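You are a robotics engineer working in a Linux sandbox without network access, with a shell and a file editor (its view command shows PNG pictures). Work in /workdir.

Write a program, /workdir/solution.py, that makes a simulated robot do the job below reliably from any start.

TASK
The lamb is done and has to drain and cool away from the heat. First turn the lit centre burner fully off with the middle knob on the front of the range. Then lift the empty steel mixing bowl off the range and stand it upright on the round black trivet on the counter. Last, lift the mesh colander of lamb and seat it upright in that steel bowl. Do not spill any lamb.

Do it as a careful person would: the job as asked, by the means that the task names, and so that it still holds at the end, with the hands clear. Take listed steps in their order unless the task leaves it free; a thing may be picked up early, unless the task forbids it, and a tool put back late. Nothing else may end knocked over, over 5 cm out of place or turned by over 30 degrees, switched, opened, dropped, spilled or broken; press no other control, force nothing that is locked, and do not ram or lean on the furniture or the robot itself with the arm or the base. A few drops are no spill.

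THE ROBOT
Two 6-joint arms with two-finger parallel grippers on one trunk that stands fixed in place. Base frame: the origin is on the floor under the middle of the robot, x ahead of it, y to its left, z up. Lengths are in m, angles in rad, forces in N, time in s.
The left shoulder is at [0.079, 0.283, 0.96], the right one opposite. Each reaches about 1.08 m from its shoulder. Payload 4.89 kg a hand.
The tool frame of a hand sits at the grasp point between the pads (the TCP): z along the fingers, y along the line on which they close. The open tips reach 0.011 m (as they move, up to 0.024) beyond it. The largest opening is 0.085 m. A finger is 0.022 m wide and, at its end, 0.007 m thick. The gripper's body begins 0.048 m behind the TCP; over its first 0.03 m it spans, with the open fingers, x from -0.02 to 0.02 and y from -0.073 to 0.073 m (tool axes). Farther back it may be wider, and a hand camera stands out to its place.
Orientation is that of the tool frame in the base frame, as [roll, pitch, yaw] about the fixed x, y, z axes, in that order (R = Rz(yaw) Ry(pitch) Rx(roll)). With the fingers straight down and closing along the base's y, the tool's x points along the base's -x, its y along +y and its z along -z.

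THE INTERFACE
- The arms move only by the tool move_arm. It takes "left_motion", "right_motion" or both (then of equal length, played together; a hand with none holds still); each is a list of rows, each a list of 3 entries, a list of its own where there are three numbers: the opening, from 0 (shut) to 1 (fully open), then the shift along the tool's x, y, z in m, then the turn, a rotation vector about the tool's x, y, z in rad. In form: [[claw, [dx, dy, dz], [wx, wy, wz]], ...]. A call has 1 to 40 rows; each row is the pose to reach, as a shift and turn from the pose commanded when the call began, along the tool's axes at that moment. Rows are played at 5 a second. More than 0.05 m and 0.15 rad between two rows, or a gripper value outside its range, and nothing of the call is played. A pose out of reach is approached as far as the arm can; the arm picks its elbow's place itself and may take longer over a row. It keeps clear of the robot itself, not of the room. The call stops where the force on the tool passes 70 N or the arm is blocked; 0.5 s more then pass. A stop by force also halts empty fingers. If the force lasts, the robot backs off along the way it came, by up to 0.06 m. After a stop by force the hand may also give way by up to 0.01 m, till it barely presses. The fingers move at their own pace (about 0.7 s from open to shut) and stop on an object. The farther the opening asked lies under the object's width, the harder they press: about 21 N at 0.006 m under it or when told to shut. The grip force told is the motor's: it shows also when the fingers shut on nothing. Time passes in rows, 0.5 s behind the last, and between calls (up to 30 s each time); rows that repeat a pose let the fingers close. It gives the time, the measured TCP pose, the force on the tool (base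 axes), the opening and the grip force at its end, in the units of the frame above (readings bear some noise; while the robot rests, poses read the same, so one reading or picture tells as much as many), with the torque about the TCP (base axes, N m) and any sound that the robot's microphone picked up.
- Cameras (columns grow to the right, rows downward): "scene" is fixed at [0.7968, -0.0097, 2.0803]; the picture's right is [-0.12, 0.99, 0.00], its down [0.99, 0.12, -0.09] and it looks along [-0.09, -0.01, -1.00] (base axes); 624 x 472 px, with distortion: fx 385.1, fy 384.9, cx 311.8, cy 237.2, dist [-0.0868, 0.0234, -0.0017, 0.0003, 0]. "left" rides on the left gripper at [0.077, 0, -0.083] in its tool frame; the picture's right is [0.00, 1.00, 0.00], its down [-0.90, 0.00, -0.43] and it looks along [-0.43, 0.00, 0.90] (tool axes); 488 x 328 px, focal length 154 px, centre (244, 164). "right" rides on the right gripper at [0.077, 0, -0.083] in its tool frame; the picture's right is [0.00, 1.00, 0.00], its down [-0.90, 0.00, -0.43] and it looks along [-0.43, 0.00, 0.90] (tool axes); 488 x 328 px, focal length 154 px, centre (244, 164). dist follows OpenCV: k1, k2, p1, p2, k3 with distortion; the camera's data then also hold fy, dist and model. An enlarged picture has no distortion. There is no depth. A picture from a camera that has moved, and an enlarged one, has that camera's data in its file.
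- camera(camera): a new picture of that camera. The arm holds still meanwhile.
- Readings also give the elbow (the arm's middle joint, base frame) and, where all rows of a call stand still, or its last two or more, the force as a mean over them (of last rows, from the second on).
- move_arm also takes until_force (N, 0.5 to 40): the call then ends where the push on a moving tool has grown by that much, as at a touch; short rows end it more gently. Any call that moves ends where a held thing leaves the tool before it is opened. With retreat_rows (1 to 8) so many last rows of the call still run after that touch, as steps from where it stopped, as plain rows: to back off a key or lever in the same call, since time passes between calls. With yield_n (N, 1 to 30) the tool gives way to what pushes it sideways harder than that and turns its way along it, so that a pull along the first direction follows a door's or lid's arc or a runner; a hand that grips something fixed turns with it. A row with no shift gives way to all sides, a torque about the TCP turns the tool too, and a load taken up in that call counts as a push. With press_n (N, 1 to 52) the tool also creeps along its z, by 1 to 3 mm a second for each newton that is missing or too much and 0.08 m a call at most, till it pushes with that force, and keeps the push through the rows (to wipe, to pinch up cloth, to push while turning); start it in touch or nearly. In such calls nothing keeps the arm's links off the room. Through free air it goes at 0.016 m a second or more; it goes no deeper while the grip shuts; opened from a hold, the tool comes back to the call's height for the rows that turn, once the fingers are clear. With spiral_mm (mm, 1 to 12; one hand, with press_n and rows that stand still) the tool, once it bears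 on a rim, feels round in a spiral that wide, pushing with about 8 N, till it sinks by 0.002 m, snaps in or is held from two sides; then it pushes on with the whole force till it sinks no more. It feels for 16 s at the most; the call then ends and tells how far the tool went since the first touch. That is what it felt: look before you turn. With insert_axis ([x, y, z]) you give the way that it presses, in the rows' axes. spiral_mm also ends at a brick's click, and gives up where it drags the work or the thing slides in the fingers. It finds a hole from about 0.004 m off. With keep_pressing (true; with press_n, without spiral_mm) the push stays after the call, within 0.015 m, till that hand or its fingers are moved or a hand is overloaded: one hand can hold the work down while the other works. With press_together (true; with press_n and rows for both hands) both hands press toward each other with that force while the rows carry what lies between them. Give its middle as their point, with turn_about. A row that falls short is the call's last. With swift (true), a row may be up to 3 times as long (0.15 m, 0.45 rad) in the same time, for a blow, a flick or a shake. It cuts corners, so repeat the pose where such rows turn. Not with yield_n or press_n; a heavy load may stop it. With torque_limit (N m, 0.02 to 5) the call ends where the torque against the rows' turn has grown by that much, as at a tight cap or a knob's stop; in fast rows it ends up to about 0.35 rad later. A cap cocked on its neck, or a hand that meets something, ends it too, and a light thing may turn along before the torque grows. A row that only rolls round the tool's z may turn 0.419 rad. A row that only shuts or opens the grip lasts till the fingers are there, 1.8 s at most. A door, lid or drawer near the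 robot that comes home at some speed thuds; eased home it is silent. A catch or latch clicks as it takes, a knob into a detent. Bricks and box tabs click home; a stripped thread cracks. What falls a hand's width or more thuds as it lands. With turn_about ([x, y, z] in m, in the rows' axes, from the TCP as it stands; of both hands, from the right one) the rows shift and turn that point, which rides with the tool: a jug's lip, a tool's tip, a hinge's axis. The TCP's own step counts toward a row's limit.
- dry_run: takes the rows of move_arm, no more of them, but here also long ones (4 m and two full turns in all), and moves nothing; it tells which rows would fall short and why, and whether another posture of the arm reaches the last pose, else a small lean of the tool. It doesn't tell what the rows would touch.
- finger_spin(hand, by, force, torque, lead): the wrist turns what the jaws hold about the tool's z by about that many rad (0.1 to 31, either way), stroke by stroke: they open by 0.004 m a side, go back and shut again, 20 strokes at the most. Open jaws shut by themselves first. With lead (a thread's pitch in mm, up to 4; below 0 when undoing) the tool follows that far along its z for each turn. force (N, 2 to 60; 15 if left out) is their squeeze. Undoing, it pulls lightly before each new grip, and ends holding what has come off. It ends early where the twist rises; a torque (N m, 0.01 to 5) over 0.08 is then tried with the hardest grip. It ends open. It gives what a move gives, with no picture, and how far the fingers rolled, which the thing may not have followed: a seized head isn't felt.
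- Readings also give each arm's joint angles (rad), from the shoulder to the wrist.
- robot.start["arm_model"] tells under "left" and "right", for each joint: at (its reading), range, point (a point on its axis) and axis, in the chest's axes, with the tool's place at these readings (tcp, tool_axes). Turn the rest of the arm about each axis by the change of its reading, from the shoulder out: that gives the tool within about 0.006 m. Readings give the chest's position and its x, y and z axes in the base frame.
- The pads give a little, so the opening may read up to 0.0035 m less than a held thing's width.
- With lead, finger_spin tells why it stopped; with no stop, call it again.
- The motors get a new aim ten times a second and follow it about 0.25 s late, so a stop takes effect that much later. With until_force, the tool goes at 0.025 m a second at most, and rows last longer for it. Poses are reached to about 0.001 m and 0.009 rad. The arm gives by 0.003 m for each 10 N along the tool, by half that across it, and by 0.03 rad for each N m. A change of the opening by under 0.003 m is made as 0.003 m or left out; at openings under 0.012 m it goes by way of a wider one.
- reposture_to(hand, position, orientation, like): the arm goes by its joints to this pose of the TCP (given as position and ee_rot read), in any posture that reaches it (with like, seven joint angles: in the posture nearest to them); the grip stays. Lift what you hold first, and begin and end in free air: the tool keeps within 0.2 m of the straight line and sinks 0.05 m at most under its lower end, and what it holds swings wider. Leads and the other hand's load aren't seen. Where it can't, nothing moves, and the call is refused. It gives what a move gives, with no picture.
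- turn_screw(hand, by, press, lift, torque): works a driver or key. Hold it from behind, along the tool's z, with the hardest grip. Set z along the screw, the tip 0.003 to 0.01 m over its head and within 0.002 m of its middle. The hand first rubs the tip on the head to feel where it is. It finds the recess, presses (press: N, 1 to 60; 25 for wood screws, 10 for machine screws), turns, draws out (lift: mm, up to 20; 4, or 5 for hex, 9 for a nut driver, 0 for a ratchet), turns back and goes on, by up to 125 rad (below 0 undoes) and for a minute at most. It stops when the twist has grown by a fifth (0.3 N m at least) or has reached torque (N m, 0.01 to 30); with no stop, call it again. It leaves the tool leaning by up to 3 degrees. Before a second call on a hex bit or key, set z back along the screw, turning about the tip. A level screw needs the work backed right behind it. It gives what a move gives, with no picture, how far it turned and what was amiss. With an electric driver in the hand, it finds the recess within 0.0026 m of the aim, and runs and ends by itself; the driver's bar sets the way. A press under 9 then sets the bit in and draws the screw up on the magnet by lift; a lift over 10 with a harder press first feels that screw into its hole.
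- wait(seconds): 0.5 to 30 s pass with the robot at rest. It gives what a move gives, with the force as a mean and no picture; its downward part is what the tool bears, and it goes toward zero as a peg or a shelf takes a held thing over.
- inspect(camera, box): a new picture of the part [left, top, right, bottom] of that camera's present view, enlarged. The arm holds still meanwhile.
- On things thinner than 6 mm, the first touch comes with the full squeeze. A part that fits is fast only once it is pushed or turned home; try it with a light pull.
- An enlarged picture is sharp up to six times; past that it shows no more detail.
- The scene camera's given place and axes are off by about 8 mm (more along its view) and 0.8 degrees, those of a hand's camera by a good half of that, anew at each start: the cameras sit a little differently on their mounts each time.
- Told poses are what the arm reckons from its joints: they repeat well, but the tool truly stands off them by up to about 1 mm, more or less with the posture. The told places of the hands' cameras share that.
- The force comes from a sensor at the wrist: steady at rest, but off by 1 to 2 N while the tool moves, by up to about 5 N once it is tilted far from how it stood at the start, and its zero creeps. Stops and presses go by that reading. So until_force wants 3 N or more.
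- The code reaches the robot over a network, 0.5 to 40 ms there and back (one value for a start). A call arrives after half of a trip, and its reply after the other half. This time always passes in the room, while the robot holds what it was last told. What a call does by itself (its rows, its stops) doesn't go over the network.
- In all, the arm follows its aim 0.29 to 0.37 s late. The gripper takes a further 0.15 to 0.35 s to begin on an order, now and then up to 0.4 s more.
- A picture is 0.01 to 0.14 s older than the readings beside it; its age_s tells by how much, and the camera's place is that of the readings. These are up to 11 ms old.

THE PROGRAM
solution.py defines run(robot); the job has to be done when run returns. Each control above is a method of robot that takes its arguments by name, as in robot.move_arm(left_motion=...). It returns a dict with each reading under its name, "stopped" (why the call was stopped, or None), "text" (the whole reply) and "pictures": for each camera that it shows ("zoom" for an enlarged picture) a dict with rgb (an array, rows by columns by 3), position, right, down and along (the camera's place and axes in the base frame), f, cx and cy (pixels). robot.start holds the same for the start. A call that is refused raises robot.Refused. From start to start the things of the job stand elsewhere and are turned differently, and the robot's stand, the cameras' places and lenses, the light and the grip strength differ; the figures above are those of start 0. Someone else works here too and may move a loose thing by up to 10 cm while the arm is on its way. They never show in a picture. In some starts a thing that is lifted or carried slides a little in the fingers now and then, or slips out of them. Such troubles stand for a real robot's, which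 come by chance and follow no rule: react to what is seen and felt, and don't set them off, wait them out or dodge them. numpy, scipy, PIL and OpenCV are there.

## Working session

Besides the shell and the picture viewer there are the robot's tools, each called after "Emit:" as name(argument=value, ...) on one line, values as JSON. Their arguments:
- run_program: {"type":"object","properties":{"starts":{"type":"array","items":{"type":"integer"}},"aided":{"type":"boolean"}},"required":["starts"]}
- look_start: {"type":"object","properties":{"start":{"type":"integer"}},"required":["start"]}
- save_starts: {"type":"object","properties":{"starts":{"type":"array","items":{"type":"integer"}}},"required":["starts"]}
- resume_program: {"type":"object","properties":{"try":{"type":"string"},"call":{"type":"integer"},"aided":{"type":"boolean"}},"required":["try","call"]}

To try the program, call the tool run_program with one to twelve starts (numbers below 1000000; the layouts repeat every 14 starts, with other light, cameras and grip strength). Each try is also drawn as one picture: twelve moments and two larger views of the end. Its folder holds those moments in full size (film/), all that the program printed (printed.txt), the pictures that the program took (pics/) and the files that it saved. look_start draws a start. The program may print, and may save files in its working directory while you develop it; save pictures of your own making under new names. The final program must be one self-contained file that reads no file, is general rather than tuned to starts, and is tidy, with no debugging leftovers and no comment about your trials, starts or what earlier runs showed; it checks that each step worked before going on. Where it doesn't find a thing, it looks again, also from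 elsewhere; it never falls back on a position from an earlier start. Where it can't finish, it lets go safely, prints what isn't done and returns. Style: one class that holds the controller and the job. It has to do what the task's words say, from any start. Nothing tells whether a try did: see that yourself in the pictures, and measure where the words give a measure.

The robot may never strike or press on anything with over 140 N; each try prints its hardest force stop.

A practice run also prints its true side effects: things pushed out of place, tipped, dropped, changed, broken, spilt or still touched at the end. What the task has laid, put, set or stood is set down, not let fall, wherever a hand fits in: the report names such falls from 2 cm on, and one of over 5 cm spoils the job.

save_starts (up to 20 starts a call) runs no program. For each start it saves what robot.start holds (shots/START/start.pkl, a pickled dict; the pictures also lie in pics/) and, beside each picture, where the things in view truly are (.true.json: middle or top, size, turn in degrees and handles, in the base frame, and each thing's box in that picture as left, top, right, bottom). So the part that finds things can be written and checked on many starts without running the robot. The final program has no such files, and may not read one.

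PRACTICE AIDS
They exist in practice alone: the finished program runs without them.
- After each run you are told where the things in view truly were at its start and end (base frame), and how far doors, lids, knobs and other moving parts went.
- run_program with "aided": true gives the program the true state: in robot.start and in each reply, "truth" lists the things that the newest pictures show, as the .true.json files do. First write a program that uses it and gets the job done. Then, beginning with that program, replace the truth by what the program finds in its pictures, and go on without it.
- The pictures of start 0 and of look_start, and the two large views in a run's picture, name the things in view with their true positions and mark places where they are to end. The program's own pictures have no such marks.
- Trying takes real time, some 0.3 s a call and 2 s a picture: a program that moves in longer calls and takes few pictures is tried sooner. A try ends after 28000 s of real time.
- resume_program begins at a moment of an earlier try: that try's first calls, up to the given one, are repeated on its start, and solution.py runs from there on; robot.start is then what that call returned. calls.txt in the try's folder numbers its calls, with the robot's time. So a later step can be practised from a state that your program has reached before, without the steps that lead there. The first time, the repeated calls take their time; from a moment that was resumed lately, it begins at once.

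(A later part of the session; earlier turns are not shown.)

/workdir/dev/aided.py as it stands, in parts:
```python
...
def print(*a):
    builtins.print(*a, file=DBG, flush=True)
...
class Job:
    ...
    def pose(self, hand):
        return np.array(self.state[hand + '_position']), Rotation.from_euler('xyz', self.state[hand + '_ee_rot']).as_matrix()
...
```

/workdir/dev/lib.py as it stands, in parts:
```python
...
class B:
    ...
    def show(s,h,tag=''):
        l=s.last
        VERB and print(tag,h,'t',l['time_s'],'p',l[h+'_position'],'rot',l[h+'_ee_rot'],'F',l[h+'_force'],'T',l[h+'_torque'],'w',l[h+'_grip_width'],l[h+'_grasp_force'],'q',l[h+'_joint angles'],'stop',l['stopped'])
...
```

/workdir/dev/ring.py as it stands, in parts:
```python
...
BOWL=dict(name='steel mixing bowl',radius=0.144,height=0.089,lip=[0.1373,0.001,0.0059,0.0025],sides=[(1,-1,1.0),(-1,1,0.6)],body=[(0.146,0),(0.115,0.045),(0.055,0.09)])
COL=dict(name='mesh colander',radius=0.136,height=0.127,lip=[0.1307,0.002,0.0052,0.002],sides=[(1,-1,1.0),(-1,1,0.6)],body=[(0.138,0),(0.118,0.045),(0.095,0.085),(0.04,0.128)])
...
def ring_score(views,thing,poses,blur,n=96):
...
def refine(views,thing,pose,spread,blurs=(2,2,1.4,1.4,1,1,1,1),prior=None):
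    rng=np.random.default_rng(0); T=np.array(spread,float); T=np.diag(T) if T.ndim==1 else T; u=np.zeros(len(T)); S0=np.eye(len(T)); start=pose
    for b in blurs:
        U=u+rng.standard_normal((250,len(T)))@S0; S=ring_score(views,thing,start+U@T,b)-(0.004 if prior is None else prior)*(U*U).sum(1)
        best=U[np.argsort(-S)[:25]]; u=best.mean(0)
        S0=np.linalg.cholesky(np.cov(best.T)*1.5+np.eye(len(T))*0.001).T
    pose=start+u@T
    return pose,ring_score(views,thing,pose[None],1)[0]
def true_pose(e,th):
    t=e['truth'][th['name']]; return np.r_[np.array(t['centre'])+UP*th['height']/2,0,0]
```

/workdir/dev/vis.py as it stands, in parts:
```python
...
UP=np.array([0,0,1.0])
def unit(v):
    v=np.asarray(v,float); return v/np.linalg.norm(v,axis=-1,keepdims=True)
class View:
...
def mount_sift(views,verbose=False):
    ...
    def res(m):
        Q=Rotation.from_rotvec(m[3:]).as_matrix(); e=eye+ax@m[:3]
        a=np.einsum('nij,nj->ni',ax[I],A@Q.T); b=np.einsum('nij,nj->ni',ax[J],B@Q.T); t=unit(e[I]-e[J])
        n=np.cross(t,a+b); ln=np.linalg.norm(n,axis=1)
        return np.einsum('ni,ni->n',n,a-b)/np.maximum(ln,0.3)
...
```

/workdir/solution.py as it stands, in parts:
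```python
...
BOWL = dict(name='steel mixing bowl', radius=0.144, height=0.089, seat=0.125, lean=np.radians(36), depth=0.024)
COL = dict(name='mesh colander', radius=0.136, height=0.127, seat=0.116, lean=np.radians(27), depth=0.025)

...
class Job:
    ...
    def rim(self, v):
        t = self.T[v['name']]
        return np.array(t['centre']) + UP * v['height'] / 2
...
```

```bash
cd /workdir && cat > dev/t8.py <<'EOF'
exec(open('dev/ring.py').read())
runs=['011_start22','011_start25','011_start31','011_start37']
D=[(pickle.load(open('runs/%s/log.pkl'%r,'rb')),pickle.load(open('runs/%s/mount.pkl'%r,'rb'))) for r in runs]
np.set_printoptions(precision=1)
def play(pose,p,R):
    o=unit((p-pose[:3])*[1,1,0]); t=np.cross(UP,o)
    return np.array([np.r_[t*0.008,0,0],np.r_[-UP*0.13,-o[:2]]*0.06,np.r_[0,0,0,t[:2]]*0.04,np.r_[R[:,2]*0.004,0,0],np.r_[o*0.0015,0,0]])
C=[]
for tag,th in [('bowl_shut',BOWL),('bowl_lift2',BOWL),('bowl_hover2',BOWL),('bowl_low',BOWL),('col_shut',COL),('col_lift2',COL),('col_over',COL),('take_shut',COL),('col_lift3',COL),('col_hover2',COL),('col_low',COL)]:
  for L,M in D:
    for e in [e for e in L if e['tag']==tag][:1]:
        h=e['cam']; C.append((tag,th,e,M[h]))
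for REV,TAN,G0,LEAST in [(0.3,0.5,0.03,0.35),(0.7,0.5,0.03,0.35),(1,0.5,0.03,0.35),(0.7,1,0.03,0.35),(0.7,1,0.015,0.35),(1,1,0.015,0.5),(1,2,0.015,0.5),(0.7,0.5,0.06,0.5)]:
  for T0 in (BOWL,COL):
    E=[]
    for tag,th,e,m in C:
        if th is not T0: continue
        h=e['cam']; v=View(e['pic'],m,e['state'][h+'_grip_width']); T=true_pose(e,th)
        p=np.array(e['state'][h+'_position']); R=Rotation.from_euler('xyz',e['state'][h+'_ee_rot']).as_matrix(); S=play(T,p,R)
        q,s=refine([v],th,T+np.array([.7,1,-.7,1,0])@S,S,(3,2,2,1.4,1.4,1,1,1,1),0.002)
        rng=np.random.default_rng(1); U=rng.standard_normal((1500,5))*[1,2,1,1.5,1]; P=T+U@S; Sc=ring_score([v],th,P,1); far=np.linalg.norm(P[:,:3]-T[:3],axis=1)>0.015
        E.append(np.r_[np.linalg.norm((q-T)[:2])*1e3,abs(q-T)[2]*1e3,np.degrees(np.linalg.norm(q[3:])),s*100,(s-Sc[far].max())*100])
    E=np.array(E); print(REV,TAN,G0,LEAST,T0['name'][:5],'mean',E.mean(0),'max',E.max(0)[:3],'min',E.min(0)[3:])
EOF
python dev/t8.py
```

```text
0.3 0.5 0.03 0.35 steel mean [ 2.7  1.1  1.1 70.4 20.1] max [7.5 2.2 2.3] min [48.7 10.4]
0.3 0.5 0.03 0.35 mesh  mean [ 2.7  1.4  1.  59.5 16.6] max [5.5 5.4 2. ] min [  2.7 -33.1]
0.7 0.5 0.03 0.35 steel mean [ 2.6  0.8  1.  74.5 17. ] max [5.9 2.1 1.3] min [58.8  7.9]
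0.7 0.5 0.03 0.35 mesh  mean [ 2.7  1.2  0.9 70.5 20.4] max [6.4 2.9 1.7] min [49.5  8.3]
1 0.5 0.03 0.35 steel mean [ 3.5  0.8  1.1 77.6 14.2] max [11.3  1.8  2.1] min [57.5 -4.9]
1 0.5 0.03 0.35 mesh  mean [ 3.   1.5  1.  74.1 16.8] max [5.2 5.  2.1] min [58.1 -5.9]
0.7 1 0.03 0.35 steel mean [ 2.2  0.7  1.1 69.  19. ] max [5.5 2.1 1.9] min [47.4  5. ]
0.7 1 0.03 0.35 mesh  mean [ 3.1  1.3  0.9 64.7 25.7] max [6.9 2.9 1.5] min [47.  12.1]
0.7 1 0.015 0.35 steel mean [ 2.6  0.8  1.2 73.3 20.7] max [5.8 2.4 2.3] min [56.2 11.3]
0.7 1 0.015 0.35 mesh  mean [ 3.1  1.3  0.9 67.5 26.7] max [6.9 3.2 1.6] min [51.7 11.3]
1 1 0.015 0.5 steel mean [ 4.4  1.9  1.7 72.4 18.6] max [9.3 5.  2.9] min [57.4  9.4]
1 1 0.015 0.5 mesh  mean [ 4.1  2.   1.5 61.7 17.1] max [7.  4.7 3.1] min [36.7 -1.5]
1 2 0.015 0.5 steel mean [ 3.7  1.5  1.5 62.3 25.4] max [7.5 3.4 2.8] min [47.2 18.7]
1 2 0.015 0.5 mesh  mean [ 3.9  1.6  1.2 51.6 29.9] max [6.6 4.2 2.4] min [31.5 11.5]
0.7 0.5 0.06 0.5 steel mean [ 4.6  2.1  1.5 63.7 18. ] max [10.   5.8  2.9] min [49.5 10.9]
0.7 0.5 0.06 0.5 mesh  mean [ 4.3  4.4  1.8 54.4 13.1] max [ 9.4 16.6  3.4] min [27.1 -9.7]
```

```bash
cd /workdir
cat > dev/job.py <<'EOF'
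"""Turns the centre burner off, stands the steel bowl on the trivet and seats the colander in it.

Round things are found by their rims. A rim's pose is (x, y, z, lean to x, lean to y) of its
middle. A bearing is the direction from that middle to the place where a hand grips the rim.
A tool pose is a pair (position, axes). All lengths are in m and all angles in rad.
"""
import itertools
import warnings
from types import SimpleNamespace

import cv2
import numpy as np
from scipy.optimize import least_squares
from scipy.spatial.transform import Rotation

UP = np.array([0.0, 0.0, 1.0])
SIDE = {'left': 1, 'right': -1}
OTHER = {'left': 'right', 'right': 'left'}
CAMERA = np.array([0.077, 0.0, -0.083])
TRIES = 4

# stand: usual height of what it stands on; a search begins there and measures the true height.
# lip: radius, depth under the top, half width and half height of the rim's cross-section.
# edges: side of the lip, change of brightness outward and weight of each edge that it shows.
# body: radius and depth of circles that enclose it. seat, lean, depth: how its wall is gripped.
TRIVET = SimpleNamespace(
    name='trivet', radius=0.09, height=0.018, stand=0.92,
    lip=(0.0877, 0.006, 0.0022, 0.0056), edges=[(1, 1, 1.0)])
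BOWL = SimpleNamespace(
    name='bowl', radius=0.144, height=0.089, stand=0.945,
    lip=(0.1373, 0.001, 0.0059, 0.0025), edges=[(1, -1, 1.0), (-1, 1, 0.6)],
    body=[(0.146, 0.0), (0.115, 0.045), (0.055, 0.09)], seat=0.125, lean=0.63, depth=0.024)
COLANDER = SimpleNamespace(
    name='colander', radius=0.136, height=0.127, stand=0.945,
    lip=(0.1307, 0.002, 0.0052, 0.002), edges=[(1, -1, 1.0), (-1, 1, 0.6)],
    body=[(0.138, 0.0), (0.118, 0.045), (0.095, 0.085), (0.04, 0.128)],
    seat=0.116, lean=0.47, depth=0.025)
BOWL_FLOOR = 0.004
HANDLE_REACH, HANDLE_HALF, HANDLE_BERTH = 0.159, 0.04, 0.55

# The range's knobs: their spacing, the red mark over each axis, the bar's face before the panel.
KNOB_ROW = np.array([-0.325, -0.24, -0.155, 0.0, 0.155, 0.24, 0.325])
MARK_RISE, BAR_FACE = 0.032, 0.046


def unit(v):
    return v / np.linalg.norm(v, axis=-1, keepdims=True)


def wrap(angle):
    return (angle + np.pi) % (2 * np.pi) - np.pi


def heading(angle):
    return np.stack([np.cos(angle), np.sin(angle), np.zeros_like(angle)], -1)


def azimuth(v):
    return np.arctan2(v[1], v[0])


def turned(rotvec):
    return Rotation.from_rotvec(rotvec).as_matrix()


def frame(z, x):
    z = unit(z)
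    x = unit(x - z * (x @ z))
    return np.column_stack([x, np.cross(z, x), z])


def level(middle):
    return np.r_[middle[:3], 0.0, 0.0]


def rim_axes(pose):
    return turned(np.stack([-pose[..., 4], pose[..., 3], 0 * pose[..., 0]], -1))


def lean_of(pose):
    return np.linalg.norm(pose[3:])


def apart(a, b):
    return np.linalg.norm(a[:2] - b[:2])


def make_view(picture, mount=np.zeros(6), opening=None):
    """A picture with its camera, set right by the mount's error; fingers are masked out."""
    axes = Rotation.from_matrix(np.column_stack([picture[k] for k in ('right', 'down', 'along')]))
    rgb = picture['rgb'].astype(np.float32)
    view = SimpleNamespace(
        rgb=rgb, grey=rgb.mean(2), eye=picture['position'] + axes.apply(mount[:3]),
        axes=axes.as_matrix() @ turned(mount[3:]), dist=picture.get('dist'),
        focal=np.array([picture['f'], picture.get('fy', picture['f'])]),
        middle=np.array([picture['cx'], picture['cy']]) - 0.5,
        clear=np.ones(rgb.shape[:2], np.float32), slopes={})
    if opening is not None:
        row, column = np.indices(view.clear.shape)
        x, y = (column - view.middle[0]) / view.focal[0], (row - view.middle[1]) / view.focal[1]
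        view.clear[y > 0.09 + 0.55 * np.maximum(0, abs(x) - 0.12 - 4.6 * opening)] = 0
    return view


def project(view, points):
    """Pixels of points, and whether each lies before the camera."""
    local = (points - view.eye) @ view.axes
    depth = np.maximum(local[..., 2], 1e-3)
    x, y = local[..., 0] / depth, local[..., 1] / depth
    ahead = (depth > 0.01) & (x * x + y * y < 4)
    if view.dist is not None:
        k1, k2, p1, p2, k3 = view.dist
        r = np.minimum(x * x + y * y, 4)
        gain = 1 + r * (k1 + r * (k2 + r * k3))
        x, y = (x * gain + 2 * p1 * x * y + p2 * (r + 2 * x * x),
                y * gain + 2 * p2 * x * y + p1 * (r + 2 * y * y))
    return (np.stack([x, y], -1) * view.focal + view.middle).astype(np.float32), ahead


def sample(view, points, image):
    """The image's values at a two-dimensional array of points, and which of them are in view."""
    pixels, ahead = project(view, points)
    seen = ahead & (cv2.remap(view.clear, pixels, None, cv2.INTER_LINEAR) > 0.99)
    return cv2.remap(image, pixels, None, cv2.INTER_LINEAR), seen


def mask_out(view, thing, pose):
    """Marks the part of the view that a vessel hides."""
    ring = heading(np.linspace(0, 2 * np.pi, 90))
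    body = np.concatenate([r * ring - depth * UP for r, depth in thing.body])
    body = pose[:3] + body @ rim_axes(pose).T
    pixels = project(view, body[(body - view.eye) @ view.axes[:, 2] > 0.01])[0]
    cv2.fillConvexPoly(view.clear, cv2.convexHull(pixels.astype(np.int32)), 0)
    view.clear, view.slopes = cv2.erode(view.clear, np.ones((7, 7))), {}


def log_grey(view, blur):
    return np.log(cv2.GaussianBlur(view.grey, (0, 0), blur) + 20)


def slopes(view, blur):
    """The directions of the picture's edges, with its mask as a third layer."""
    if blur not in view.slopes:
        image = log_grey(view, blur)
        slope = np.dstack([cv2.Sobel(image, -1, 1, 0), cv2.Sobel(image, -1, 0, 1)]) * blur / 8
        slope /= np.sqrt((slope ** 2).sum(2, keepdims=True) + 0.02 ** 2)
        view.slopes[blur] = np.dstack([slope * view.clear[..., None], view.clear])
    return view.slopes[blur]


def rim_scores(view, thing, poses, blur=1, points=96):
    """How well the picture's edges follow the thing's rim at each pose; 1 is perfect."""
    axes = rim_axes(poses)
    out = heading(np.linspace(0, 2 * np.pi, points, endpoint=False)) @ axes.transpose(0, 2, 1)
    up = axes[:, None, :, 2]
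    radius, drop, wide, high = thing.lip
    core = poses[:, None, :3] + radius * out - drop * up
    rise, run = (((view.eye - core) * axis).sum(2, keepdims=True) for axis in (up, out))
    outline = (wide ** 2 * rise * out - high ** 2 * run * up) / np.hypot(wide * rise, high * run)
    total = seen = whole = 0
    for side, sign, weight in thing.edges:
        pixels, ahead = project(view, core + side * outline)
        way = np.roll(pixels, -1, 1) - np.roll(pixels, 1, 1)
        way /= np.linalg.norm(way, axis=2, keepdims=True) + 1e-6
        slope = cv2.remap(slopes(view, blur), pixels, None, cv2.INTER_LINEAR) * ahead[..., None]
        across = sign * (slope[..., 1] * way[..., 0] - slope[..., 0] * way[..., 1])
        along = abs((slope[..., :2] * way).sum(2))
        total += weight * (np.maximum(across, -0.7 * across) - along).sum(1)
        seen += weight * slope[..., 2].sum(1)
        whole += weight * points
    return total / np.maximum(seen, 0.35 * whole)


def fit_rim(view, thing, start, play, blurs=(2, 2, 1.4, 1.4, 1, 1, 1, 1)):
    """The best pose near start, and its score. Each row of play is a likely change of pose."""
    random = np.random.default_rng(0)
    mean, spread = np.zeros(len(play)), np.eye(len(play))
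    for blur in blurs:
        steps = mean + random.standard_normal((250, len(play))) @ spread
        scores = rim_scores(view, thing, start + steps @ play, blur) - 0.003 * (steps ** 2).sum(1)
        best = steps[np.argsort(-scores)[:25]]
        mean = best.mean(0)
        spread = np.linalg.cholesky(1.5 * np.cov(best.T) + 0.001 * np.eye(len(play))).T
    pose = start + mean @ play
    return pose, rim_scores(view, thing, pose[None])[0]


def looks_like(view, thing, pose):
    """Tells the smooth bowl, the mesh with lamb in it and the black trivet from other rings."""
    ring = heading(np.linspace(0, 2 * np.pi, 60)) @ rim_axes(pose).T * thing.radius
    disc = pose[:3] + np.sqrt(np.linspace(0.01, 0.64, 14))[:, None, None] * ring
    colour, seen = sample(view, disc, cv2.GaussianBlur(view.rgb, (0, 0), 1))
    if seen.sum() < 40:
        return False
    colour = colour[seen]
    if thing is TRIVET:
        around, seen = sample(view, pose[:3] + 1.2 * ring[None], view.rgb)
        return seen.sum() > 8 and np.median((around[..., 1] / (around[..., 0] + 1))[seen]) > (
            1.04 * np.median(view.rgb[..., 1] / (view.rgb[..., 0] + 1)))
    rough = np.median(sample(view, disc, abs(log_grey(view, 0.8) - log_grey(view, 2)))[0][seen])
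    lamb = np.mean(colour[:, 0] > 1.25 * colour[:, 1] + 5)
    if thing is BOWL:
        return rough < 0.03 and lamb < 0.02 and np.median(colour) < 150
    return rough > 0.028 and 0.02 < lamb < 0.35


def find_rim(view, thing, guesses, span, play, least=0.45):
    """The thing's pose within span (sideways) of one of the guesses, or None."""
    cell = 0.005 if len(guesses) == 1 else 0.008
    x, y = np.meshgrid(*[np.arange(-span, span + 1e-6, cell)] * 2)
    shifts = np.column_stack([x.ravel(), y.ravel(), np.zeros((x.size, 3))])
    poses = np.concatenate([guess + shifts for guess in guesses])
    poses = poses[sample(view, poses[:, None, :3][:0 + len(poses)], view.grey)[1][:, 0] | True] if False else poses
    blur = 2 if view.focal[0] > 500 * np.linalg.norm(guesses[0][:3] - view.eye) else 1
    scores = np.concatenate([rim_scores(view, thing, poses[k:k + 4000], blur, 48)
                             for k in range(0, len(poses), 4000)])
    fits = []
    for _ in range(8):
        start = poses[scores.argmax()]
        scores[np.linalg.norm(poses[:, :3] - start[:3], axis=1) < 0.03] = -1
        fits.append(fit_rim(view, thing, start, play))
    for pose, score in sorted(fits, key=lambda fit: -fit[1]):
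        if score > least and looks_like(view, thing, pose):
            return pose
    return None


def find_handles(view, pose):
    """The direction of the colander's two wire handles, or None if they do not stand out."""
    angles = np.radians(np.arange(0, 360, 2))
    out, side = heading(angles)[:, None], heading(angles + np.pi / 2)[:, None]
    bar = HANDLE_REACH * out + np.linspace(-0.8, 0.8, 16)[:, None] * HANDLE_HALF * side
    legs = np.linspace(0.138, 0.154, 5)[:, None] * out
    wire = np.concatenate([bar, legs + HANDLE_HALF * side, legs - HANDLE_HALF * side], 1)
    across = np.concatenate([np.repeat(out, 16, 1), np.repeat(side, 10, 1)], 1)
    image = log_grey(view, 0.6)
    layers = [sample(view, pose[:3] + (wire + k * across - 0.003 * UP) @ rim_axes(pose).T, image)
              for k in (-0.005, 0, 0.005)]
    (inner, _), (middle, seen), (outer, _) = layers
    ridge = np.tanh(8 * (middle - np.maximum(inner, outer))).clip(0) * seen
    scores = ridge.mean(1).reshape(2, -1).sum(0)
    best = angles[scores.argmax()]
    rival = scores[abs(np.sin(angles[:len(scores)] - best)) > 0.45].max()
    return best if scores.max() > 1.4 * rival else None


def find_mount(views):
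    """The error of a hand camera's stated place and axes, from views of one scene."""
    focal, middle = 220.0, np.array([330, 300])
    x, y = np.meshgrid(np.arange(660) - middle[0], np.arange(500) - middle[1])
    fan = np.dstack([x, y, np.full(x.shape, focal)]) @ views[0].axes.T
    features = []
    for view in views:
        image, seen = sample(view, view.eye + fan, view.grey)
        spots, marks = cv2.SIFT_create(contrastThreshold=0.015).detectAndCompute(
            image.astype(np.uint8), cv2.erode(seen.astype(np.uint8), np.ones((13, 13))))
        rays = np.array([[*(spot.pt - middle - 0.25), focal] for spot in spots]).reshape(-1, 3)
        features.append((unit(rays) @ views[0].axes.T, marks))
    pairs = []
    for i, j in itertools.combinations([k for k, f in enumerate(features) if len(f[0]) > 9], 2):
        for best, second in cv2.BFMatcher().knnMatch(features[i][1], features[j][1], k=2):
            a, b = features[i][0][best.queryIdx], features[j][0][best.trainIdx]
            if best.distance < 0.75 * second.distance and a @ b > 0.95:
                pairs.append((i, j, a @ views[i].axes, b @ views[j].axes))
    mount = np.zeros(6)
    if len(pairs) < 100:
        return mount
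    i, j, a, b = map(np.array, zip(*pairs))
    axes, eyes = np.array([v.axes for v in views]), np.array([v.eye for v in views])

    def misses(mount, scale):
        places = eyes + axes @ mount[:3]
        ray_a, ray_b = (np.einsum('nij,nj->ni', axes[k], ray @ turned(mount[3:]).T)
                        for k, ray in ((i, a), (j, b)))
        normal = np.cross(unit(places[i] - places[j]), ray_a + ray_b)
        miss = (normal * (ray_a - ray_b)).sum(1) / np.maximum(np.linalg.norm(normal, axis=1), 0.3)
        return np.r_[miss / scale, mount[:3] / 0.01, mount[3:] / 0.02]

    for scale in (0.01, 0.003, 0.0012):
        mount = least_squares(misses, mount, loss='cauchy', x_scale=0.005, args=(scale,)).x
    return mount


def red_marks(view):
    """The lines of sight (eye, direction) to the small red marks in an enlarged view."""
    rgb = cv2.GaussianBlur(view.rgb, (0, 0), 1)
    red = (rgb[..., 0] - rgb[..., 1:].max(2)) / (rgb[..., 0] + 20)
    count, labels, stats, _ = cv2.connectedComponentsWithStats((red > 0.2).astype(np.uint8))
    lines = []
    for k in range(1, count):
        if stats[k, 4] >= 5 and stats[k, 2:4].max() < 0.09 * view.focal[0]:
            blob = labels == k
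            pixel = np.argwhere(blob & (red > 0.7 * red[blob].max())).mean(0)[::-1]
            lines.append((view.eye, view.axes @ unit(np.r_[(pixel - view.middle) / view.focal, 1])))
    return lines


def mark_misses(row, lines):
    """Angles between lines of sight and the marks of a row (x, y, z of the middle knob, inward)."""
    marks = row[:3] + MARK_RISE * UP + KNOB_ROW[:, None] * heading(row[3] + np.pi / 2)
    eyes, rays = map(np.array, zip(*lines))
    return unit(marks - eyes[:, None]) - rays[:, None]


def find_knob_row(lines, guess):
    """The row of seven knobs near a guess, from marks seen from one place above it, or None."""
    best, most = None, 5
    for (eye, a), (_, b) in itertools.permutations([s for s in lines if s[1][2] < -0.1], 2):
        a, b = a / -a[2], b / -b[2]
        inward = azimuth(b - a) - np.pi / 2
        if abs(wrap(inward - guess[3])) > 0.5 or apart(a, b) < 0.1:
            continue
        for first, second in itertools.combinations(KNOB_ROW, 2):
            mark = eye + a * (second - first) / apart(a, b)
            row = np.r_[mark - MARK_RISE * UP - first * unit(b - a), inward]
            if abs(row[2] - guess[2]) < 0.1 and apart(row, guess) < 0.25:
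                miss = np.linalg.norm(mark_misses(row, lines), axis=2).min(0)
                votes = np.exp(-(miss / 0.012) ** 2).sum()
                if votes > most:
                    best, most = row, votes
    return best


def fit_knob_row(lines, row):
    """The row that fits marks seen from several places."""
    for scale in (0.02, 0.005, 0.002):
        miss = np.linalg.norm(mark_misses(row, lines), axis=2)
        near = np.flatnonzero(miss.min(1) < 5 * scale + 0.01)
        pairs = near, miss.argmin(1)[near]
        row = least_squares(lambda r: mark_misses(r, lines)[pairs].ravel(), row,
                            loss='cauchy', f_scale=scale, x_scale=0.01).x
    return row


def bar_angle(view, row):
    """How far the middle knob's bar is turned anticlockwise from upright, where it is off."""
    inward, left = heading(row[3]), heading(row[3] + np.pi / 2)
    along, across = np.meshgrid(np.linspace(-0.02, 0.02, 40), np.linspace(-0.011, 0.011, 45))
    angles, image, contrast = np.radians(np.arange(-14, 166)), log_grey(view, 1), []
    for angle in angles:
        c, s = np.cos(angle), np.sin(angle)
        face = (along * c - across * s)[..., None] * UP + (along * s + across * c)[..., None] * left
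        stripes = sample(view, row[:3] - BAR_FACE * inward + face, image)[0].mean(1)
        contrast.append(abs(np.diff(stripes)).sum())
    window = np.hanning(15)
    return angles[np.convolve(np.pad(contrast, 7, 'wrap'), window, 'valid').argmax()]


def flame_area(view, row):
    """The share of blue flame where the centre burner shows under the pan."""
    side, rise = np.meshgrid(np.linspace(-0.07, 0.07, 60), np.linspace(0.085, 0.135, 25))
    gap = (row[:3] + 0.27 * heading(row[3]) + rise[..., None] * UP
           + side[..., None] * heading(row[3] + np.pi / 2))
    rgb = sample(view, gap, view.rgb)[0]
    return np.mean(rgb[..., 2] > 1.6 * rgb[..., 0] + 40)
EOF
sed -i '/if False else poses/d' dev/job.py
cat > dev/t9.py <<'EOF'
import pickle,glob,time,sys
exec(open('dev/job.py').read())
np.set_printoptions(precision=1,suppress=True,linewidth=170)
NAME={'bowl':'steel mixing bowl','colander':'mesh colander','trivet':'trivet'}
def true_pose(T,th): return level(np.array(T[NAME[th.name]]['centre'])+UP*th.height/2)
for f in sorted(glob.glob('runs/0[01]*/log.pkl'))[-22:]:
    L=pickle.load(open(f,'rb')); m=np.zeros(6)
    if not any(e['tag']=='knob_off' for e in L): continue
    d=[make_view(e['pic'],opening=e['state']['left_grip_width']) for e in L if e['tag']=='dance' and e['cam']=='left']
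    if d: m=find_mount(d)
    V=lambda *tags:[make_view(e['pic'],m) for e in L if e['tag'] in tags]
    k=L[0]['truth']['centre burner knob']; T=np.r_[k['pivot'],azimuth(-np.array(k['axis']))]
    lines=sum((red_marks(v) for v in V('rowzoom')),[]); t0=time.time()
    row=find_knob_row(lines,T+[.04,-.05,.02,.15])
    if row is None: print(f,'NONE',len(lines)); continue
    r1=fit_knob_row(lines,row); l2=lines+sum((red_marks(v) for v in V('knob0','knob+')),[]); r2=fit_knob_row(l2,r1)
    e=[e for e in L if e['tag']=='col_high'][0]; v=make_view(e['pic'],m if e['cam']=='left' else np.zeros(6),e['state'][e['cam']+'_grip_width']); P=find_rim(v,COLANDER,[true_pose(e['truth'],COLANDER)],0.13,np.diag([.004,.004,.004,0,0])[:3]); hd=find_handles(v,P) if P is not None else None
    print(f[5:-8],len(lines),(r1-T)*1e3,(r2-T)*1e3,'bar',np.degrees([bar_angle(v,r2) for v in V('knob0','knob+','knob_off')]),'flame',100*np.array([flame_area(v,r2) for v in V('knobwide','knobwide_off')]),'handles',hd and round(np.degrees(hd)))
EOF
python dev/t9.py
```

```text
008_start2 19 [-11.6  -1.5   1.1   5.6] [-11.7  -1.3   1.3   5.2] bar [92. 92.  0.] flame [26.5  0. ] handles 90
008_start3 19 [-3.2  2.7 -2.2  6.5] [-3.6  2.5 -1.8  7.1] bar [92. 92.  0.] flame [24.2  0. ] handles 90
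008_start4 17 [-8.2 -3.3  3.1 -2.2] [-8.3 -3.1  3.3 -2.7] bar [93. 92.  1.] flame [29.6  0. ] handles 92
008_start5 25 [-0.4 -5.3 -4.2 -5.2] [-0.4 -5.2 -4.2 -5.5] bar [92. 86.  0.] flame [26.5  0. ] handles 92
008_start7 20 [-9.4 -4.9  2.2 -3.5] [-9.4 -5.1  2.2 -2.6] bar [92. 91. -2.] flame [28.8  0. ] handles 90
009_start1000 19 [-0.1 -2.2 -3.9  8.9] [-0.3 -2.2 -3.7  8.8] bar [92. 91.  0.] flame [27.7  0. ] handles 92
009_start10009 17 [ 0.8 -3.9 -1.5  3.2] [ 0.8 -3.5 -1.4  1.9] bar [93. 92.  0.] flame [29.9  0. ] handles 88
009_start2001 20 [ 2.4  3.5 -1.8  3.7] [ 2.5  3.6 -2.   3.5] bar [92. 92. -1.] flame [29.7  0. ] handles 88
009_start3002 17 [-4.1 -1.3  3.4  3.2] [-4.  -1.1  3.2  2.7] bar [92. 92.  0.] flame [30.5  0. ] handles 88
009_start4003 19 [-3.4  2.3 -2.7 -7.8] [-3.7  1.9 -2.3 -6.2] bar [93. 92.  0.] flame [24.6  0. ] handles 88
009_start5004 21 [ 6.3  2.6 -8.   7.2] [ 6.4  2.7 -8.2  6.7] bar [92. 92.  0.] flame [24.2  0. ] handles 92
009_start6005 15 [ 1.9 -6.3 -3.1  7.7] [ 2.  -6.3 -3.3  7.4] bar [92. 89.  0.] flame [28.3  0. ] handles 90
009_start7006 20 [ 9.3  3.  -2.6 -6.5] [ 9.4  3.  -2.8 -6.3] bar [92. 92.  0.] flame [27.5  0. ] handles 92
009_start8007 20 [ 6.5  1.7 -2.8 18.8] [ 6.3  1.4 -2.7 19.5] bar [92. 93.  1.] flame [28.9  0. ] handles 90
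009_start9008 22 [-0.1 -5.6 -3.  -0.7] [-0.1 -5.5 -3.  -1.1] bar [92. 88. -1.] flame [28.1  0. ] handles 88
010_start4003 19 [-3.4  2.2 -2.8 -6.9] [-4.3  1.5 -1.8 -4.8] bar [92. 92. -1.] flame [23.1  0. ] handles 88
010_start5004 23 [ 6.8  1.7 -8.3 10.4] [ 6.8  1.9 -8.3 10. ] bar [92. 92.  0.] flame [25.9  0. ] handles 90
011_start22 17 [-1.2 -0.7 -1.1 -4. ] [-1.3 -0.5 -0.9 -4.6] bar [92. 92. -1.] flame [26.3  0. ] handles 88
011_start25 20 [-0.9  0.8 -1.2 -0.6] [-1.2  0.7 -1.  -0.1] bar [92. 93. -1.] flame [22.9  0. ] handles 90
011_start31 20 [-0.2  0.6 -0.5 -2. ] [-0.1  0.6 -0.6 -1.9] bar [93. 92.  0.] flame [29.  0.] handles 88
011_start37 20 [ 0.3 -2.1 -0.7  2.3] [ 0.1 -2.  -0.6  2.3] bar [92. 92. -1.] flame [28.2  0. ] handles 90
```

```bash
cd /workdir && python - <<'EOF'
s=open('dev/job.py').read()
a=s.index('def find_rim('); b=s.index('def find_handles(')
s=s[:a]+'''def find_rim(view, thing, guesses, span, play=UPRIGHT_PLAY):
    """The thing's pose within span (sideways) of one of the guesses, or None."""
    steps = np.arange(-span, span + 1e-6, 0.005 if len(guesses) == 1 else 0.008)
    shifts = np.array([(x, y, 0, 0, 0) for x in steps for y in steps])
    poses = np.concatenate([guess + shifts for guess in guesses])
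    poses = poses[(poses[:, 0] > 0) & (np.linalg.norm(poses[:, :2], axis=1) < REACH)]
    blur = 2 if view.focal[0] > 500 * np.linalg.norm(guesses[0][:3] - view.eye) else 1
    scores = np.concatenate([rim_scores(view, thing, poses[k:k + 4000], blur, 48)
                             for k in range(0, len(poses), 4000)])
    fits = []
    for _ in range(8):
        start = poses[scores.argmax()]
        scores[np.linalg.norm(poses[:, :3] - start[:3], axis=1) < 0.03] = -1
        fits.append(fit_rim(view, thing, start, play))
    for pose, score in sorted(fits, key=lambda fit: -fit[1]):
        if score > 0.45 and looks_like(view, thing, pose):
            return pose
    return None


def find_near(view, thing, believed):
    """The thing's pose near where it was, also if it now stands higher, lower or tipped."""
    pose = find_rim(view, thing, [believed], 0.13)
    if pose is None:
        guesses = [level(believed[:3] + rise * UP) for rise in (-0.03, -0.015, 0, 0.015)]
        if thing is not TRIVET:
            guesses += [np.r_[believed[:3] - 0.05 * lean ** 2 * UP, lean * heading(way)[:2]]
                        for lean in (0.15, 0.3, 0.45, 0.6) for way in np.arange(12) * np.pi / 6]
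        pose = find_rim(view, thing, guesses, 0.13, UPRIGHT_PLAY if thing is TRIVET else FREE_PLAY)
    if pose is None or thing is TRIVET:
        return pose
    upright, upright_score = fit_rim(view, thing, level(pose), UPRIGHT_PLAY)
    tipped, tipped_score = fit_rim(view, thing, pose, FREE_PLAY)
    return tipped if tipped_score > upright_score + 0.1 else upright


def fit_held(view, thing, believed, tool):
    """The pose and score of a gripped vessel, which can swing, droop and slide in the fingers."""
    out = unit((tool[0] - believed[:3]) * [1, 1, 0])
    side = np.cross(UP, out)
    play = np.array([level(0.008 * side), level(0.004 * tool[1][:, 2]), level(0.0015 * out),
                     0.06 * np.r_[thing.seat * UP, out[:2]], np.r_[0, 0, 0, 0.04 * side[:2]]])
    return fit_rim(view, thing, believed, play, (3, 2, 2, 1.4, 1.4, 1, 1, 1, 1))


'''+s[b:]
s=s.replace('''TRIES = 4
''','''REACH = 1.25
TRIES = 5
''')
s=s.replace('''MARK_RISE, BAR_FACE = 0.032, 0.046
''','''MARK_RISE, BAR_FACE = 0.032, 0.046

# How far a fit may stray from its first guess in each part of a rim's pose.
FREE_PLAY = np.diag([0.004, 0.004, 0.006, 0.04, 0.04])
UPRIGHT_PLAY, SIDEWAYS_PLAY = FREE_PLAY[:3], FREE_PLAY[:2]
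''')
s+='''

def grip_pose(thing, pose, bearing, roll, back=0.0, up=0.0):
    """The tool pose with a finger on each side of the wall; roll picks the camera's side."""
    axes = rim_axes(pose)
    out, top = axes @ heading(bearing), axes[:, 2]
    z = -out * np.sin(thing.lean) - top * np.cos(thing.lean)
    position = pose[:3] - 0.003 * top + thing.seat * out + (thing.depth - back) * z + up * UP
    return position, frame(z, roll * np.cross(top, out))


def straight(start, end, step=0.04, turn=0.13):
    """Tool poses along a straight line, near enough to each other to be rows."""
    twist = Rotation.from_matrix(start[1].T @ end[1]).as_rotvec()
    count = int(max(np.linalg.norm(end[0] - start[0]) / step, np.linalg.norm(twist) / turn)) + 1
    return [(start[0] + (end[0] - start[0]) * t, start[1] @ turned(twist * t))
            for t in np.arange(1, count + 1) / count]


class Job:
    """The controller of the two arms, and the job. A step that fails raises RuntimeError."""

    def __init__(self, robot):
        self.robot = robot
        self.state = robot.start
        self.limits = np.array(robot.start['arm_model']['left']['range'])
        self.claw = {hand: 1.0 for hand in SIDE}
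        self.hold = {hand: None for hand in SIDE}
        self.mount = {}
        self.place = {}
        self.free_spots = []
        self.front = None
        self.handles = None

    # Kinematics

    def base(self, hand):
        return np.array(self.state['chest position']) + [0.06, 0.42 * SIDE[hand], 0]

    def joints(self, hand, position, axes, flipped=False):
        """The joint angles for a tool pose with the elbow up, or None if it is out of reach."""
        side, z = SIDE[hand], axes[:, 2]
        wrist = position - 0.242 * z - self.base(hand)
        if np.hypot(*wrist[:2]) < 0.2:
            return None
        pan = azimuth(wrist) + side * np.arcsin(0.134 / np.hypot(*wrist[:2]))
        ahead, normal = heading(pan), heading(pan + np.pi / 2)
        bend = np.arccos(np.clip(-side * (z @ normal), -0.9999, 0.9999)) * (-1 if flipped else 1)
        link = np.cross((z - (z @ normal) * normal) / np.sin(bend), normal)
        far, high = (wrist - 0.1 * link) @ ahead, (wrist - 0.1 * link)[2]
        cosine = (far ** 2 + high ** 2 - 0.425 ** 2 - 0.392 ** 2) / (2 * 0.425 * 0.392)
        if abs(cosine) > 1:
            return None
        elbow = np.arccos(cosine)
        lift = np.arctan2(far, high) - np.arctan2(0.392 * np.sin(elbow), 0.425 + 0.392 * cosine)
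        pitch = wrap(np.arctan2(link[2], link @ ahead) + lift + elbow - 1.8) + 1.8
        roll = np.arctan2(side * np.cross(link, axes[:, 0]) @ z, -link @ axes[:, 0])
        return np.array([-side * pan, lift, 0, elbow, pitch, bend, roll])

    @staticmethod
    def tool_axes(hand, q):
        side = SIDE[hand]
        ahead, normal = heading(-side * q[0]), heading(-side * q[0] + np.pi / 2)
        link = ahead * np.cos(q[4] - q[1] - q[3]) + UP * np.sin(q[4] - q[1] - q[3])
        z = np.cross(normal, link) * np.sin(q[5]) - side * normal * np.cos(q[5])
        return frame(z, -link * np.cos(q[6]) + side * np.cross(z, link) * np.sin(q[6]))

    def ease(self, hand, poses):
        """The least room to joint limits and singular postures along tool poses; -1 if none."""
        path = [self.joints(hand, *pose) for pose in poses]
        if any(q is None for q in path) or abs(np.diff(path, axis=0)).max() > 2:
            return -1.0
        q = np.array(path)
        room = np.delete(np.minimum(q - self.limits[:, 0], self.limits[:, 1] - q), 2, axis=1)
        return min(room.min(), q[:, 3].min() - 0.3, 2.7 - q[:, 3].max(),
                   abs(np.sin(q[:, 5])).min() - 0.25)

    def plan(self, hand, thing, start, goal, high, grips, ends=None):
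        """The easiest of the grips (bearing, roll) and end bearings for a carry, with its ease."""
        if ends is None:
            ends = self.front + np.radians(np.arange(-100, 101, 20))
        best = SimpleNamespace(merit=-np.inf, ease=-1.0)
        for (bearing, roll), end in itertools.product(grips, ends):
            turn = wrap(end - bearing)
            way = [grip_pose(thing, level(np.r_[(start + (goal - start) * t)[:2], high]),
                             bearing + turn * t, roll) for t in (0, 0.5, 1)]
            ease = self.ease(hand, [
                grip_pose(thing, start, bearing, roll, 0.07, 0.09),
                grip_pose(thing, start, bearing, roll), *way, grip_pose(thing, goal, end, roll),
                grip_pose(thing, goal, end, roll, 0.07, 0.09)])
            aside = abs(wrap(bearing - self.front)) + abs(wrap(end - self.front))
            merit = min(ease, 0.5) - 0.05 * aside - 0.03 * abs(turn)
            if merit > best.merit:
                best = SimpleNamespace(merit=merit, ease=ease, bearing=bearing, roll=roll, end=end)
        return best

    # Motion

    def tool(self, hand):
        return (np.array(self.state[hand + '_position']),
                Rotation.from_euler('xyz', self.state[hand + '_ee_rot']).as_matrix())

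    def width(self, hand):
        return self.state[hand + '_grip_width']

    def flipped(self, hand):
        return self.state[hand + '_joint angles'][5] < 0

    def follow(self, hand, poses, **limits):
        """Plays tool poses. True if a given limit ended the motion; any other stop raises."""
        for k in range(0, len(poses), 24):
            origin, axes = self.tool(hand)
            rows = [[self.claw[hand], (axes.T @ (p - origin)).tolist(),
                     Rotation.from_matrix(axes.T @ r).as_rotvec().tolist()]
                    for p, r in poses[k:k + 24]]
            self.state = self.robot.move_arm(**{hand + '_motion': rows}, **limits)
            if self.state['stopped']:
                self.check_hold(hand)
                if limits:
                    return True
                raise RuntimeError(f'the {hand} arm was stopped: {self.state["stopped"]}')
        if np.linalg.norm(self.tool(hand)[0] - poses[-1][0]) > 0.015:
            raise RuntimeError(f'the {hand} arm fell short')
        return False

    def move(self, hand, position, axes=None, step=0.04, **limits):
        now = self.tool(hand)
        end = position, now[1] if axes is None else axes
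        return self.follow(hand, straight(now, end, step), **limits)

    def glide(self, hand, position, axes):
        """Moves straight and turns the tool the way round that its joints allow."""
        now, q = self.tool(hand), np.array(self.state[hand + '_joint angles'])
        goal = self.joints(hand, position, axes, self.flipped(hand))
        if goal is None:
            raise RuntimeError(f'a pose is out of reach of the {hand} arm')
        poses = [now]
        for t in (0.25, 0.5, 0.75, 1):
            poses += straight(poses[-1], (now[0] + (position - now[0]) * t,
                                          self.tool_axes(hand, q + (goal - q) * t)))
        self.follow(hand, poses[1:])

    def reposture(self, hand, position, axes, flipped):
        with warnings.catch_warnings():
            warnings.simplefilter('ignore')
            orientation = Rotation.from_matrix(axes).as_euler('xyz')
        self.state = self.robot.reposture_to(
            hand=hand, position=position.tolist(), orientation=orientation.tolist(),
            like=self.joints(hand, position, axes, flipped).tolist())

    def set_claw(self, hand, claw):
        self.claw[hand] = claw
        self.follow(hand, [self.tool(hand)] * 3)

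    def facing_pose(self, hand):
        """In free air before the chest, facing the range: here the wrist is turned over."""
        return np.array([0.5, 0.25 * SIDE[hand], 1.2]), frame(-heading(self.front) - 0.5 * UP, UP)

    def park(self, hand):
        """Takes the empty hand back along its fingers, up, and out of the way."""
        rest = np.array([0.4, 0.47 * SIDE[hand], 1.27]), frame(-UP, heading(np.pi))
        position, axes = self.tool(hand)
        if position[2] < 1.14:
            self.claw[hand] = max(self.claw[hand], 0.26)
            self.set_claw(hand, self.claw[hand])
            self.move(hand, position - 0.08 * axes[:, 2], step=0.02)
        if self.flipped(hand):
            self.glide(hand, *self.facing_pose(hand))
            self.reposture(hand, *rest, False)
        elif np.linalg.norm(position - rest[0]) > 0.01:
            position = self.tool(hand)[0]
            if position[2] < 1.17:
                self.move(hand, np.r_[position[:2], 1.18])
            self.glide(hand, *rest)

    # Looking

    def look(self, camera):
        if camera == 'scene':
            return make_view(self.robot.camera(camera=camera)['pictures'][camera])
        self.state = self.robot.wait(seconds=0.5)
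        return make_view(self.robot.camera(camera=camera)['pictures'][camera],
                         self.mount.get(camera, np.zeros(6)), self.width(camera))

    def zoom(self, hand, view, point, half):
        """An enlarged view about a point; view is the hand's present one."""
        size, half = np.array(view.grey.shape[::-1]), np.array([half, half * 2 // 3])
        middle = np.clip(project(view, point)[0], half, size - half).astype(int)
        reply = self.robot.inspect(camera=hand, box=np.r_[middle - half, middle + half].tolist())
        return make_view(reply['pictures']['zoom'], self.mount[hand])

    def lookout(self, hand, direction):
        """A tool pose above everything that looks down and outward from the arm's base."""
        out = heading(direction)
        return self.base(hand) + 0.58 * out + 0.27 * UP, frame(out - UP, -UP)

    def calibrate(self, hand, thing):
        """Measures how the hand's camera sits, by turning it about while it looks at a thing."""
        if hand in self.mount:
            return
        position, axes = self.lookout(hand, azimuth(self.place[thing.name][:3] - self.base(hand)))
        views = []
        for turn, shift in [((0, 0, 0), (0, 0)), ((0.5, 0, 0), (1, 0)), ((0, 0.25, 1.2), (0, 1)),
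                            ((0, 0.35, 0), (0, -1)), ((-0.5, 0, 0), (-1, 0)),
                            ((0, -0.25, -1.2), (0, -1)), ((0, -0.35, 0), (0, 1))]:
            eye = position + axes @ (CAMERA + 0.04 * np.r_[shift, 0])
            self.glide(hand, eye - axes @ turned(turn) @ CAMERA, axes @ turned(turn))
            views.append(self.look(hand))
        self.mount[hand] = find_mount(views)
        self.glide(hand, position, axes)

    def overviews(self):
        """Views of the whole workplace, from one place after another."""
        yield self.look('scene')
        free = [hand for hand in SIDE if not self.hold[hand]]
        for hand in free:
            self.park(hand)
        yield self.look('scene')
        for hand in free:
            for direction in (-0.3, 0.3, 0.8):
                self.glide(hand, *self.lookout(hand, SIDE[hand] * direction))
                yield self.look(hand)
            self.park(hand)

    def survey(self, thing):
        """Finds a thing roughly, wherever it is."""
        believed = self.place.get(thing.name, level([0, 0, thing.stand + thing.height]))
        for view in self.overviews():
            pose = find_rim(view, thing, [level([0.6, 0, believed[2]])], 1.1, 2 * UPRIGHT_PLAY)
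            if pose is None and thing.name in self.place:
                pose = find_near(view, thing, believed)
            if pose is not None:
                self.place[thing.name] = np.r_[pose[:2], believed[2], pose[3:]]
                return
        raise RuntimeError(f'the {thing.name} was not found')

    def sight(self, hand, thing):
        """Measures a thing with the hand's camera. Returns how far it is from where it was."""
        view, believed = self.look(hand), self.place[thing.name]
        pose = find_near(view, thing, believed)
        if pose is None:
            self.park(hand)
            self.survey(thing)
            raise RuntimeError(f'the {thing.name} was not where it had been')
        self.place[thing.name] = pose
        handles = find_handles(view, pose) if thing is COLANDER else None
        if handles is not None:
            self.handles = handles
        return apart(pose, believed)

    # Handling a vessel

    def held_pose(self, hand):
        position, axes = self.tool(hand)
        hold = self.hold[hand]
        top = axes @ hold.top
        return np.r_[position + axes @ hold.middle, top[:2] / np.sinc(np.arccos(top[2]) / np.pi)]

    def held_bearing(self, hand):
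        return azimuth(self.tool(hand)[0] - self.held_pose(hand)[:3])

    def note_hold(self, hand, pose):
        position, axes = self.tool(hand)
        self.hold[hand].middle = axes.T @ (pose[:3] - position)
        self.hold[hand].top = axes.T @ rim_axes(pose)[:, 2]

    def check_hold(self, hand):
        if self.hold[hand] and self.width(hand) < 0.003:
            thing = self.hold[hand].thing
            self.place[thing.name] = level([*self.held_pose(hand)[:2], thing.stand + thing.height])
            self.hold[hand] = None
            raise RuntimeError(f'the {thing.name} slipped out of the fingers')

    def watch(self, hand):
        """Checks that the vessel is still held, notes where it has slid to; returns the view."""
        view = self.look(hand)
        self.check_hold(hand)
        thing, believed = self.hold[hand].thing, self.held_pose(hand)
        pose, score = fit_held(view, thing, believed, self.tool(hand))
        if score > max(0.4, rim_scores(view, thing, believed[None], 1)[0] + 0.15):
            self.note_hold(hand, pose)
        self.place[thing.name] = self.held_pose(hand)
        return view

    def clear_of_handles(self, bearing):
        return self.handles is None or abs(np.sin(bearing - self.handles)) > np.sin(HANDLE_BERTH)

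    def pick(self, hand, thing, plan, high):
        """Grips a vessel by its wall, looking again all the way in."""
        if plan.ease <= 0:
            raise RuntimeError(f'no arm can carry the {thing.name} from where it is')
        self.claw[hand] = 0.5

        def aim(back, up=0.0):
            return grip_pose(thing, self.place[thing.name], plan.bearing, plan.roll, back, up)

        for up in (0.09, 0.0, 0.0, 0.0):
            self.glide(hand, *aim(0.07, up))
            moved = self.sight(hand, thing)
            if moved > 0.06 or (thing is COLANDER and not self.clear_of_handles(plan.bearing)):
                raise RuntimeError(f'the {thing.name} does not stand as it did')
            if not up and moved < 0.008:
                break
        self.move(hand, *aim(0.07))
        self.move(hand, *aim(0.0), until_force=4)
        if np.linalg.norm(self.tool(hand)[0] - aim(0.0)[0]) > 0.008:
            raise RuntimeError(f'the fingers met the {thing.name} too early')
        empty = self.robot.wait(seconds=0.5)[hand + '_force'][2]
        self.set_claw(hand, 0)
        origin = self.place[thing.name]
        pose, score = fit_held(self.look(hand), thing, origin, self.tool(hand))
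        if not 0.005 < self.width(hand) < 0.016 or score < 0.4:
            self.release(hand)
            raise RuntimeError(f'the fingers did not close well on the {thing.name}')
        self.hold[hand] = SimpleNamespace(thing=thing, roll=plan.roll, high=high, empty=empty,
                                          origin=level(origin), bearing=plan.bearing)
        self.note_hold(hand, pose)

    def carry(self, hand, goal, bearing=None, step=0.03, **limits):
        """Brings the held rim's middle smoothly to goal, upright and turned to that bearing."""
        (position, axes), now = self.tool(hand), self.held_pose(hand)
        spin = 0.0 if bearing is None else wrap(bearing - self.held_bearing(hand))
        righting = np.r_[now[4], -now[3], 0] * (lean_of(now) > 0.04)
        twist = Rotation.from_matrix(turned(spin * UP) @ turned(righting)).as_rotvec()
        shift = goal[:3] - now[:3]
        count = int(1.5 * max(np.linalg.norm(shift) / step, np.linalg.norm(twist) / 0.08)) + 2
        t = np.arange(1, count + 1) / count
        touched = self.follow(hand, [
            (now[:3] + shift * s + turned(twist * s) @ (position - now[:3]), turned(twist * s) @ axes)
            for s in t * t * (3 - 2 * t)], **limits)
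        if self.hold[hand].thing is COLANDER and self.handles is not None:
            self.handles += spin
        return touched

    def lift(self, hand):
        """Raises the gripped vessel a little, checks the grip, and goes on to carrying height."""
        hold = self.hold[hand]
        position = self.tool(hand)[0]
        before = self.held_pose(hand)
        self.move(hand, position + 0.015 * UP, step=0.005)
        self.watch(hand)
        weight = hold.empty - self.state[hand + '_force'][2]
        if weight < 1.5 or lean_of(self.held_pose(hand)) > lean_of(before) + 0.12:
            raise RuntimeError(f'the {hold.thing.name} did not come up well in the grip')
        clear = self.held_pose(hand)[:3] + 0.02 * heading(self.front)
        self.carry(hand, np.r_[clear[:2], hold.high], step=0.015)
        self.watch(hand)

    def travel(self, hand, goal, bearing):
        """Carries the vessel above goal in short legs, checking it after each; returns the view."""
        start, first = self.held_pose(hand), self.held_bearing(hand)
        legs = int(apart(start, goal) / 0.22) + 1
        for t in np.arange(1, legs + 1) / legs:
            middle = np.r_[start[:2] + (goal[:2] - start[:2]) * t, self.hold[hand].high]
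            self.carry(hand, middle, first + wrap(bearing - first) * t)
            view = self.watch(hand)
        return view

    def lower(self, hand, goal):
        """Lowers the vessel at goal until it stands. Returns how far above goal that was."""
        self.carry(hand, np.r_[goal[:2], self.held_pose(hand)[2]])
        if not self.carry(hand, goal[:3] + 0.015 * UP, until_force=3.5):
            self.watch(hand)
            self.carry(hand, goal[:3] + 0.012 * UP)
            self.move(hand, self.tool(hand)[0] - 0.045 * UP, step=0.002, until_force=3.5)
        self.place[self.hold[hand].thing.name] = self.held_pose(hand)
        return self.held_pose(hand)[2] - goal[2]

    def release(self, hand):
        """Opens just enough to clear the rim, and backs out along the fingers and up."""
        self.hold[hand] = None
        position, axes = self.tool(hand)
        self.set_claw(hand, 0.19)
        self.claw[hand] = 0.26
        position = position + 0.002 * np.sign(axes[2, 1]) * axes[:, 1]
        self.follow(hand, [(position, axes)] * 3)
        self.move(hand, position - 0.075 * axes[:, 2], step=0.015)
        self.move(hand, self.tool(hand)[0] + 0.09 * UP)

    def seat(self, thing, base):
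        """The pose of the thing's rim when it stands on the trivet or in the bowl."""
        floor = 0.0 if base is TRIVET else BOWL_FLOOR - base.height
        return level(self.place[base.name][:3] + (floor + thing.height) * UP)

    def deliver(self, hand, base):
        """Sets the held vessel down on its base, which is looked for again from just above."""
        hold = self.hold[hand]
        thing = hold.thing
        for _ in range(TRIES):
            believed, goal = self.place[base.name], self.seat(thing, base)
            plan = self.plan(hand, thing, level(self.held_pose(hand) * [1, 1, 0, 0, 0] + level(hold.origin[2] * UP)), goal, hold.high,
                             [(self.held_bearing(hand), hold.roll)])
            if plan.ease <= 0:
                raise RuntimeError(f'the {base.name} is out of reach')
            view = self.travel(hand, goal, plan.end)
            mask_out(view, thing, self.held_pose(hand))
            found = find_rim(view, base, [believed], 0.13, SIDEWAYS_PLAY)
            if found is None:
                self.travel(hand, hold.origin, hold.bearing)
                self.survey(base)
                continue
            self.place[base.name] = found
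            if apart(found, believed) < 0.02 and abs(self.lower(hand, self.seat(thing, base))) < 0.01:
                break
            self.carry(hand, np.r_[self.held_pose(hand)[:2], hold.high], step=0.015)
        else:
            raise RuntimeError(f'the {thing.name} could not be set down on the {base.name}')
        self.release(hand)
        self.sight(hand, thing)
        pose, goal = self.place[thing.name], self.seat(thing, base)
        if apart(pose, goal) > 0.025 or abs(pose[2] - goal[2]) > 0.011 or lean_of(pose) > 0.12:
            raise RuntimeError(f'the {thing.name} does not stand well on the {base.name}')

    def put_back(self, hand):
        """Stands the held vessel where it was taken from, and lets go."""
        hold = self.hold[hand]
        if apart(self.held_pose(hand), hold.origin) > 0.04:
            self.carry(hand, np.r_[self.held_pose(hand)[:2], hold.high], step=0.015)
            self.travel(hand, hold.origin, hold.bearing)
        self.lower(hand, hold.origin)
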